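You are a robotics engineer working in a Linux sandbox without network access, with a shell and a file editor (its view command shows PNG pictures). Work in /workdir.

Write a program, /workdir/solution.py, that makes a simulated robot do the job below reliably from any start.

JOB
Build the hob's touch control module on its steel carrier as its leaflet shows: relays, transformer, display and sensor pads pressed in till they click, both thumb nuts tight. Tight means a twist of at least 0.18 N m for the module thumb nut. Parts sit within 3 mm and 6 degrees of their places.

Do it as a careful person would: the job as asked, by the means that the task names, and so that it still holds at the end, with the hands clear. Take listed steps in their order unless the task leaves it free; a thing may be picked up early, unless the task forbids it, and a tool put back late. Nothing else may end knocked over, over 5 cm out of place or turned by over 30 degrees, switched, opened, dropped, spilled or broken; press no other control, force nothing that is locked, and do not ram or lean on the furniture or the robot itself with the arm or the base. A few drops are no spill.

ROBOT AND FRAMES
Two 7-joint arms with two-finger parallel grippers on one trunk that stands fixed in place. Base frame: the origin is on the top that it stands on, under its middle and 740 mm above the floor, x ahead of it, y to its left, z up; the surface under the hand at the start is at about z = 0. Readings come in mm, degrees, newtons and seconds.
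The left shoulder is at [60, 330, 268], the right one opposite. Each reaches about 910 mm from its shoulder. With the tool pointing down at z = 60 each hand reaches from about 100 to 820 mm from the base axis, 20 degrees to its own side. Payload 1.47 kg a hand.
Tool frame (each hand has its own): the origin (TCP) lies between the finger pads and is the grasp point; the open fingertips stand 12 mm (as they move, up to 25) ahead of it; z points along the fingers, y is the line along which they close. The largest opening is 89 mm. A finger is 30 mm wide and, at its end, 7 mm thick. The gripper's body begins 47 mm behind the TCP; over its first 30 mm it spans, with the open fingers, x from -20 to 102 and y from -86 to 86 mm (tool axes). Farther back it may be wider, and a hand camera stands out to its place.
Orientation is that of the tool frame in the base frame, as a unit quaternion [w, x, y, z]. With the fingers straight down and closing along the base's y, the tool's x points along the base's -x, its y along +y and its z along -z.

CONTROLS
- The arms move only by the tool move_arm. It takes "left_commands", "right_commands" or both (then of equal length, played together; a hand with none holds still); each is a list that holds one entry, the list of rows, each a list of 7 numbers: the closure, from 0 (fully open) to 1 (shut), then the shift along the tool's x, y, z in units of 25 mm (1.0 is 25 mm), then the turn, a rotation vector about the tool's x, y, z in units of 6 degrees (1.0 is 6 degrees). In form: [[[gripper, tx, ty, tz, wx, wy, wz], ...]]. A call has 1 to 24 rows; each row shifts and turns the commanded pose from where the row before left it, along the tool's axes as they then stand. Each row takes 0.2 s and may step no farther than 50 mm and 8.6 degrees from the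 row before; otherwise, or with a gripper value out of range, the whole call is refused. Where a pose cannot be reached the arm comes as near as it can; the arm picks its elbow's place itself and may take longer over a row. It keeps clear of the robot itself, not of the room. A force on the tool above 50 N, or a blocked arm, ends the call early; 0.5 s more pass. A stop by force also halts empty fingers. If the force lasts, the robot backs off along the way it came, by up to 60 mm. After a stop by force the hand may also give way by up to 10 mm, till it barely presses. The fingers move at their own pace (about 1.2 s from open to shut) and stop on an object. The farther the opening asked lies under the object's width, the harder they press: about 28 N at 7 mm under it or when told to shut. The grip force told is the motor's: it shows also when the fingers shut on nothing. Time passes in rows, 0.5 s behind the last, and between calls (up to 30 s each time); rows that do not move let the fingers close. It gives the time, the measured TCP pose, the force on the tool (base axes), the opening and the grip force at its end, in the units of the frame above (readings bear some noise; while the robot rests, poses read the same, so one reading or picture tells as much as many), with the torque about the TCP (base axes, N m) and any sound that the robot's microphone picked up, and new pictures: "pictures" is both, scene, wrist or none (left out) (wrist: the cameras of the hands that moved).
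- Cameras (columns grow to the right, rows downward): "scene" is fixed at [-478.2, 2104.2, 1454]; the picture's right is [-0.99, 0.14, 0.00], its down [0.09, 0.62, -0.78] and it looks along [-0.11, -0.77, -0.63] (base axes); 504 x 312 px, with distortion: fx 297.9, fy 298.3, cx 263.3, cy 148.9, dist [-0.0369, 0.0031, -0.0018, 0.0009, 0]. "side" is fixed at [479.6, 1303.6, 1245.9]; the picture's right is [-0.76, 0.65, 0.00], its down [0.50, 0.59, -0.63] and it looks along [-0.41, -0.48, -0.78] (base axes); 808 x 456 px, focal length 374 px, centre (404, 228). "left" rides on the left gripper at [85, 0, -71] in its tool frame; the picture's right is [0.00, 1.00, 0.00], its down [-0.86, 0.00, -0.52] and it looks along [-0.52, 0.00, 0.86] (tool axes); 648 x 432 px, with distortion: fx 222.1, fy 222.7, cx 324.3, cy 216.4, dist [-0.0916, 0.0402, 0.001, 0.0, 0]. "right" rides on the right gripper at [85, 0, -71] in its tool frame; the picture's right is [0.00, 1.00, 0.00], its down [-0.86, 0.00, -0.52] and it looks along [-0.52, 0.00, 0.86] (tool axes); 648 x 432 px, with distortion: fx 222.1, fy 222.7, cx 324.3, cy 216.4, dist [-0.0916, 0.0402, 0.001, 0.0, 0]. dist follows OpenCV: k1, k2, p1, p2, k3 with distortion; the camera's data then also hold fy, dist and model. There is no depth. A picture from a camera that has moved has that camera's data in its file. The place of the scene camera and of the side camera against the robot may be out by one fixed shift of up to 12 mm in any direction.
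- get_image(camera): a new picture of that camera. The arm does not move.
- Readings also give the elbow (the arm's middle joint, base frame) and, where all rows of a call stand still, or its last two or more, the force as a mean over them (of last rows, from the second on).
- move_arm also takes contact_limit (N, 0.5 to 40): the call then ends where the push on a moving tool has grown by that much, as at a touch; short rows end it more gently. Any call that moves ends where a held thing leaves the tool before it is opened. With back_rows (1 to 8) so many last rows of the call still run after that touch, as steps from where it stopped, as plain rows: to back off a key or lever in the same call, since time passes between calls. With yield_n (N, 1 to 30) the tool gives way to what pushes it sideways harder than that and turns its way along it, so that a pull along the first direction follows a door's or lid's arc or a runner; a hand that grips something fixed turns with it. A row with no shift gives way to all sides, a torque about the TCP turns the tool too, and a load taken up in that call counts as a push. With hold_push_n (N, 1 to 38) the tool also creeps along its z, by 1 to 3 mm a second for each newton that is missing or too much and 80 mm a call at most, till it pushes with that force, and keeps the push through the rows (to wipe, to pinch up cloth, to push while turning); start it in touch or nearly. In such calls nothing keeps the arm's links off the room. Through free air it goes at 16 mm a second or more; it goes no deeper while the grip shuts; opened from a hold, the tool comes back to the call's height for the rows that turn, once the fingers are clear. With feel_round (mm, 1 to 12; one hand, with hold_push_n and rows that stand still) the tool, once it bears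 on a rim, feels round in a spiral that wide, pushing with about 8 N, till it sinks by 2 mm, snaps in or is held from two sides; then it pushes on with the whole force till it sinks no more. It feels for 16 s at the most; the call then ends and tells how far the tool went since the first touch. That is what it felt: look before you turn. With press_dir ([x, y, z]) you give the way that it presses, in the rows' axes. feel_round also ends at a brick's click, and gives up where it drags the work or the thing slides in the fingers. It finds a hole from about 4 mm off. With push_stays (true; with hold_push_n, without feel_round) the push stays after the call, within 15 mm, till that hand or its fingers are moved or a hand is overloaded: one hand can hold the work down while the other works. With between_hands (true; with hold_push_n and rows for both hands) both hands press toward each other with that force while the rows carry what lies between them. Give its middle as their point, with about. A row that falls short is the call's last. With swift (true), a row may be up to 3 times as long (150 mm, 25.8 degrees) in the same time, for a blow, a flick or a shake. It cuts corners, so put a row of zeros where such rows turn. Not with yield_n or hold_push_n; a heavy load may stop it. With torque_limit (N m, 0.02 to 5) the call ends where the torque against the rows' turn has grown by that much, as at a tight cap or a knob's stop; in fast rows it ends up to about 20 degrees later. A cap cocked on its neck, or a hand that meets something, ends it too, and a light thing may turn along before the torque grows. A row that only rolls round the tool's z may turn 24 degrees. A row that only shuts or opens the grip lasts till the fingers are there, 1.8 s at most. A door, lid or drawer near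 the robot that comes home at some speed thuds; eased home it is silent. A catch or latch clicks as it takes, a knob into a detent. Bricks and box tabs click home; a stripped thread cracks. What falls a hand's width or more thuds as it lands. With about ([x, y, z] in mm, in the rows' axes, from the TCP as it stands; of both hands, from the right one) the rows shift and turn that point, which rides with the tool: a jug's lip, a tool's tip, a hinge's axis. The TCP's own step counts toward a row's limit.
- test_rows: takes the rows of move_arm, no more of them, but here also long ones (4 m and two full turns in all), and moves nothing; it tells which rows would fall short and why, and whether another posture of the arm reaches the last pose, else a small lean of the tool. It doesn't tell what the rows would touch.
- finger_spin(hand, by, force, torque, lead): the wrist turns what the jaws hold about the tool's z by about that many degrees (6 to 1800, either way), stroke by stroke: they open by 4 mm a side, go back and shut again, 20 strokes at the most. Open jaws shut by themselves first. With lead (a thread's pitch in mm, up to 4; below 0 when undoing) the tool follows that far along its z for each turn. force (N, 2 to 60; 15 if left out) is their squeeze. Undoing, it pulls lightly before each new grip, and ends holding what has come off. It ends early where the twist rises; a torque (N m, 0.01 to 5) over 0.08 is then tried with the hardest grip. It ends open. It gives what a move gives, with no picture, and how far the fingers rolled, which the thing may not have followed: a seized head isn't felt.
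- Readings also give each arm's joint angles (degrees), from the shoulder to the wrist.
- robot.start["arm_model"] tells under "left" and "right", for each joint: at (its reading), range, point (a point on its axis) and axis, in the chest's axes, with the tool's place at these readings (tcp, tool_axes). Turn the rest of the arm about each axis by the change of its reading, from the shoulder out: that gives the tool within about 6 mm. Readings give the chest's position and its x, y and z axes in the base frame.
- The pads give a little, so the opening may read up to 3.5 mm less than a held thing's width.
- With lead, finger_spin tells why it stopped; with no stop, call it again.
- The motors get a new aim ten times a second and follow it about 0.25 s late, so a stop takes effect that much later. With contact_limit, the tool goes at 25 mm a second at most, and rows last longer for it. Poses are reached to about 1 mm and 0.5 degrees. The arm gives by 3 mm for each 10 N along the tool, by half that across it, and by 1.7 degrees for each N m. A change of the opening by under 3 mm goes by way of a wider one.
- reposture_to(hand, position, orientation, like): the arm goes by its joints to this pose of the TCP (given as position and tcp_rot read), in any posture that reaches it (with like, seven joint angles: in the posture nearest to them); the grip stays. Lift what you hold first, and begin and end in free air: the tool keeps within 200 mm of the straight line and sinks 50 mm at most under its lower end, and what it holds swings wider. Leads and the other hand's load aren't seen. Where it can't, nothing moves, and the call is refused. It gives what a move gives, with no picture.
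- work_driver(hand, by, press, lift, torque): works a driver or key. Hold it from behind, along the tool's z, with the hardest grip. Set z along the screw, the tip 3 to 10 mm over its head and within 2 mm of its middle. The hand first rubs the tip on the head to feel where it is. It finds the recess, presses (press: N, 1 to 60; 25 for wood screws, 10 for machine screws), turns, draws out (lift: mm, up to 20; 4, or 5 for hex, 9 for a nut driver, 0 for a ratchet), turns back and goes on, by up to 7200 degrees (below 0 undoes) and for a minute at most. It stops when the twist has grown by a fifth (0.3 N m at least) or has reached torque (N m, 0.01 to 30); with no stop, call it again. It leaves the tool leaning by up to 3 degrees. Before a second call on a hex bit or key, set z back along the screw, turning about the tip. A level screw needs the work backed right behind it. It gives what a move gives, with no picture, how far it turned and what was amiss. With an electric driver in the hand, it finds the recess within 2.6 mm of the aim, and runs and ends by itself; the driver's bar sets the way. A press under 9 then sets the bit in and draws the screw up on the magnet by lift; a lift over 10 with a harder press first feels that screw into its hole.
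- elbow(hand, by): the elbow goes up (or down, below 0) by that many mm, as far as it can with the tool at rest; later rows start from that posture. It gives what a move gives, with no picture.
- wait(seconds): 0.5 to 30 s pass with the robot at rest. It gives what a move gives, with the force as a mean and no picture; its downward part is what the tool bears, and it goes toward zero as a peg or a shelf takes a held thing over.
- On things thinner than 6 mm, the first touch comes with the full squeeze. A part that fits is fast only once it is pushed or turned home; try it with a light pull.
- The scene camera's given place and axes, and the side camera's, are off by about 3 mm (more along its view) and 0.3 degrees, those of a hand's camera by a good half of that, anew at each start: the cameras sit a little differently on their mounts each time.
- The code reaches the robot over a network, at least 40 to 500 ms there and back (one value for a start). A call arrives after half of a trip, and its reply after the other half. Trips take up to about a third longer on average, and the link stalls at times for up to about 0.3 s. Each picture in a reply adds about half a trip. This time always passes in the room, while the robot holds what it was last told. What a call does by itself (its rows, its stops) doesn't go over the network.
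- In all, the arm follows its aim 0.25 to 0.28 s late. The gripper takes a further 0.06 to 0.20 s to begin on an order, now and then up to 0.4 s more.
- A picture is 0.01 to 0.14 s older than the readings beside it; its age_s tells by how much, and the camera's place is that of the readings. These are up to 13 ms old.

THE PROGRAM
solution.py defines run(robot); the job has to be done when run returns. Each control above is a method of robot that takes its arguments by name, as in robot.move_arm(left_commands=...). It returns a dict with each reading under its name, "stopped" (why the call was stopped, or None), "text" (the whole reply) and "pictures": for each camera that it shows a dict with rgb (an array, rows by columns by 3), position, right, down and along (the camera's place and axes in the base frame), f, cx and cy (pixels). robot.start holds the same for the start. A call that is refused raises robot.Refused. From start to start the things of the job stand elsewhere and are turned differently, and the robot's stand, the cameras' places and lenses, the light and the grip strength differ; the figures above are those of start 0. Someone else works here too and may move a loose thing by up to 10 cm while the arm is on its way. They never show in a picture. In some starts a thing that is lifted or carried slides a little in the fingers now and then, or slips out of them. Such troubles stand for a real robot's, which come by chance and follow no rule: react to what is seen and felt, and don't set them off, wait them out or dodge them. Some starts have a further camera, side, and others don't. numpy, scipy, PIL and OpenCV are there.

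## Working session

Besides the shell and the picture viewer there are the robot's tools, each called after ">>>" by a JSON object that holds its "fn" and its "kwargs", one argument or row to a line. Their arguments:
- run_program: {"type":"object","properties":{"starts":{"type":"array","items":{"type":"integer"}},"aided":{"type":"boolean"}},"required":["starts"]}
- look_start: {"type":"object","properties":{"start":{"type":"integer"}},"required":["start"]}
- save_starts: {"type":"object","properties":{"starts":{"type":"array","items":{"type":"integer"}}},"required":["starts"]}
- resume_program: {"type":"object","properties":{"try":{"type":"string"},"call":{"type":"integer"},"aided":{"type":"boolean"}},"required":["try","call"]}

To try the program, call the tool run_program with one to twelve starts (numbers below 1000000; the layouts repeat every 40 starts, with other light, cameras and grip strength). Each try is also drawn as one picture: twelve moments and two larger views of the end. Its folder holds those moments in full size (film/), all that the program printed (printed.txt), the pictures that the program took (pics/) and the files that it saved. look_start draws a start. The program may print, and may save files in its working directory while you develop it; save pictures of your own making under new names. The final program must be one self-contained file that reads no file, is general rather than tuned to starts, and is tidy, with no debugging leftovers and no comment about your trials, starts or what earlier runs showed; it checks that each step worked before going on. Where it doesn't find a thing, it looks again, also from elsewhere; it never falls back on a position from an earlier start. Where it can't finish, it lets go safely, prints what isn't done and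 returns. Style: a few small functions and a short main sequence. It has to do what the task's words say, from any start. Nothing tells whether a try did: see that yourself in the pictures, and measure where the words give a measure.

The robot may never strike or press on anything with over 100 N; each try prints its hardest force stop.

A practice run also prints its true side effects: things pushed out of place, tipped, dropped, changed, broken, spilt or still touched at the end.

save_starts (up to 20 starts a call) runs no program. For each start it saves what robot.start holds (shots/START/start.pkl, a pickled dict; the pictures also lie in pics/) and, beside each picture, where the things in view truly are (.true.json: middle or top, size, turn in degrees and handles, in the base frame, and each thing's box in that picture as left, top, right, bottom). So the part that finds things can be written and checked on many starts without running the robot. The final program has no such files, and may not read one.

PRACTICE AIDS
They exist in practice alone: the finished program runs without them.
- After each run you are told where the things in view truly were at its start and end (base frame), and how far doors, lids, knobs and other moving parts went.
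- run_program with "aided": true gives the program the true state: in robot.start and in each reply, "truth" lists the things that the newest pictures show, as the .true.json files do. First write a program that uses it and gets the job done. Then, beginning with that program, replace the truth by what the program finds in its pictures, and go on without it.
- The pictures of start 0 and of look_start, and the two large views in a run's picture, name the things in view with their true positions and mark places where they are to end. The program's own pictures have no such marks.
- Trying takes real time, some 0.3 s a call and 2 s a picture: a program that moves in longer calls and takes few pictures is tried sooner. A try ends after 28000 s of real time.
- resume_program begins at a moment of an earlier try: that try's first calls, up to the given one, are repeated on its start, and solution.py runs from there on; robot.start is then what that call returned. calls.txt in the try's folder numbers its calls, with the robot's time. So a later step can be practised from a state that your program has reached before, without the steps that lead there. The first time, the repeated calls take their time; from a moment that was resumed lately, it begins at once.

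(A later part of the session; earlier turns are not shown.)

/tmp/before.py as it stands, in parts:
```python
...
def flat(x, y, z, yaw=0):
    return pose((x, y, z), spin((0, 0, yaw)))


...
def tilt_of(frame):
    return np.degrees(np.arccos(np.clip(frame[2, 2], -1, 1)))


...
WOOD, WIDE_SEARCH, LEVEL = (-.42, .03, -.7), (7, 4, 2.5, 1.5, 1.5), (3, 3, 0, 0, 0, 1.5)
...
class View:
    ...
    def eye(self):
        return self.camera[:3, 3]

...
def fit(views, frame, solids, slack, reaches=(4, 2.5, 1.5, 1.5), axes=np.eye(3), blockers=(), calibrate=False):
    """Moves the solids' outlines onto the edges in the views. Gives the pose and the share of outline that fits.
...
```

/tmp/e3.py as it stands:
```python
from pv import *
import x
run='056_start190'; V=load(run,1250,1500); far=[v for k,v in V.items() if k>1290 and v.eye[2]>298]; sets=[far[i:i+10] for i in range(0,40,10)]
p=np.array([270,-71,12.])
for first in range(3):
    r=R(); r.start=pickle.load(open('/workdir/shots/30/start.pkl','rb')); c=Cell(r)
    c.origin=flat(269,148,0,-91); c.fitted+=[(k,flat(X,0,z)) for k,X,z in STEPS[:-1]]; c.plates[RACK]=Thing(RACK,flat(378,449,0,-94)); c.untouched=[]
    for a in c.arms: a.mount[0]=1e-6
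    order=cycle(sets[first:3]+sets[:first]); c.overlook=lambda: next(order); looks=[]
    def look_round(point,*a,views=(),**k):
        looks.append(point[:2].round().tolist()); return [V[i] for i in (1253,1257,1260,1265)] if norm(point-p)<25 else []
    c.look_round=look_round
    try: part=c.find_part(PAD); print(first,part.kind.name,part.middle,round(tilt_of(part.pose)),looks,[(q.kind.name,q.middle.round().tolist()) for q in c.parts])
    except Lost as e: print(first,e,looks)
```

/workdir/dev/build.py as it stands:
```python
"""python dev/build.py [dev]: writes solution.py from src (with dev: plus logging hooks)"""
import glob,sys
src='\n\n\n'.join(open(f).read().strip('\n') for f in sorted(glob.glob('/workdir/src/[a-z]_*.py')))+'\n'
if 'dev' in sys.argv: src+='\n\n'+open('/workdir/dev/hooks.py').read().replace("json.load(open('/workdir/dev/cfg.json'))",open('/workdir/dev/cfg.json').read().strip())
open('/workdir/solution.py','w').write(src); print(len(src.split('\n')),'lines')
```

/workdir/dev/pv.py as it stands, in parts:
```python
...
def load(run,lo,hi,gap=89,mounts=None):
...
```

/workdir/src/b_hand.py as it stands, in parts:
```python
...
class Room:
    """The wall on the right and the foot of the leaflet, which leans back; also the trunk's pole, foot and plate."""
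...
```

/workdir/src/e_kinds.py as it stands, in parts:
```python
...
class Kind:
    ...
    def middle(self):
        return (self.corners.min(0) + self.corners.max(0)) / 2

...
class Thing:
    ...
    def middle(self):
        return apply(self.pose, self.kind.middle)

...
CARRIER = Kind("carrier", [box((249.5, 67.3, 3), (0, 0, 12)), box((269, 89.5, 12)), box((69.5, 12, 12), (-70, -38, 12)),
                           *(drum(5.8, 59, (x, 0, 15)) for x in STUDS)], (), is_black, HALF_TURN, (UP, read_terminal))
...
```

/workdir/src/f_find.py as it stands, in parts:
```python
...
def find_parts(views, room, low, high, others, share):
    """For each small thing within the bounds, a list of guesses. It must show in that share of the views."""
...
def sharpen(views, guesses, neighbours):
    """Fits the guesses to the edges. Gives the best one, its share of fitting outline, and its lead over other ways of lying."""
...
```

```bash
cd /workdir/dev; export OMP_NUM_THREADS=1 OPENBLAS_NUM_THREADS=1
cat > /tmp/e4.py <<'EOF'
from pv import *
from itertools import combinations
run='056_start190'; M={'left':np.zeros(6),'right':np.zeros(6)}; p=np.array([270,-71,12.]); room=Room(-486,531)
A=load(run,1,100,mounts=M); origin=flat(269,148,0,-91)
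for cam in ('right','left'):
    vs=[v for v in A.values() if v.cam==cam and v.eye[2]<280][:3]; fits=[]
    for offset in product((0,-3,3),(0,),(0,-4,4)):
        M[cam][:]=*offset,0,0,0
        fits.append((*fit(vs,origin,CARRIER.outlines,LEVEL,(12,*WIDE_SEARCH),calibrate=True),M[cam].copy()))
    origin,share,M[cam][:]=max(fits,key=lambda r:r[1]); print(cam,share,M[cam])
pickle.dump(M,open('/tmp/M.pk','wb'))
V=load(run,1130,1280,mounts=M)
for ks in [(1253,1257,1260,1265),(1253,1257,1260),(1141,1147,1152),(1253,1265,1147)]:
    vs=[V[k] for k in ks]; F=find_parts(vs,room,p-70,p+70,[],.8)
    print(ks,[(g[0][1].kind.name,g[0][1].middle.round(),round(g[0][0],2)) for g in F],[(b.kind.name,b.middle,round(tilt_of(b.pose)),s,l) for b,s,l in (sharpen(vs,g,[]) for g in F if g[0][1].kind.widths)])
EOF
PYTHONPATH=.:$PYTHONPATH timeout 60 python /tmp/e4.py; sed -i "s|V=load(run,1250,1500)|V=load(run,1250,1500,mounts=pickle.load(open('/tmp/M.pk','rb')))|; s/(1253,1257,1260,1265)/(1253,1257,1260)/" /tmp/e3.py; PYTHONPATH=.:$PYTHONPATH timeout 90 python /tmp/e3.py
```

```text
right 0.6494722285939863 [-0.9  -0.59 -2.49  0.27  0.   -0.07]
left 0.7373330064319412 [-0.63  1.65 -1.51  0.07  0.08 -0.13]
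(1253, 1257, 1260, 1265) [('something', array([270., -66.,  13.]), 0)] []
(1253, 1257, 1260) [('sensor pad', array([269., -68.,  16.]), np.float64(0.91))] [('sensor pad', array([270.12, -70.81,  16.7 ]), 0, np.float64(0.8357443588759499), np.float64(0.47426533041551033))]
(1141, 1147, 1152) [('sensor pad', array([273., -68.,  15.]), np.float64(0.79))] [('sensor pad', array([270.38, -70.1 ,  16.52]), 0, np.float64(0.8348929985897511), np.float64(0.29142944118399694))]
(1253, 1265, 1147) [('something', array([272., -68.,  13.]), 0)] []
0 no sensor pad is to be found [[-28.0, -330.0], [267.0, -70.0], [416.0, -129.0]]
1 sensor pad [270.11 -70.81  16.7 ] 0 [[270.0, -70.0], [268.0, -68.0]] [('sensor pad', [270.0, -71.0, 17.0]), ('something', [417.0, -73.0, 13.0]), ('something', [418.0, -129.0, 13.0])]
2 no sensor pad is to be found [[-28.0, -330.0], [416.0, -129.0], [416.0, -72.0]]
```

```bash
cd /workdir; cp backup/src_ctx11d/g_cell.py src/g_cell.py; python dev/build.py; cmp solution.py runs/056_start198/solution.py && echo "identical to the tested file"; python -c "import solution; print(solution.run)"; cat runs/056_*/printed.txt | sort | uniq -c
```

```text
1727 lines
identical to the tested file
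<function run at 0x7f20b91a3ec0>
      1 Giving up: no sensor pad is to be found. Not fitted: sensor pad
      7 Trying again: a part has slipped out of the hand.
      1 Trying again: the fingers met something at the sensor pad.
      1 Trying again: the relay did not stay where it was laid.
      2 Trying again: the relay is no longer where it was.
```

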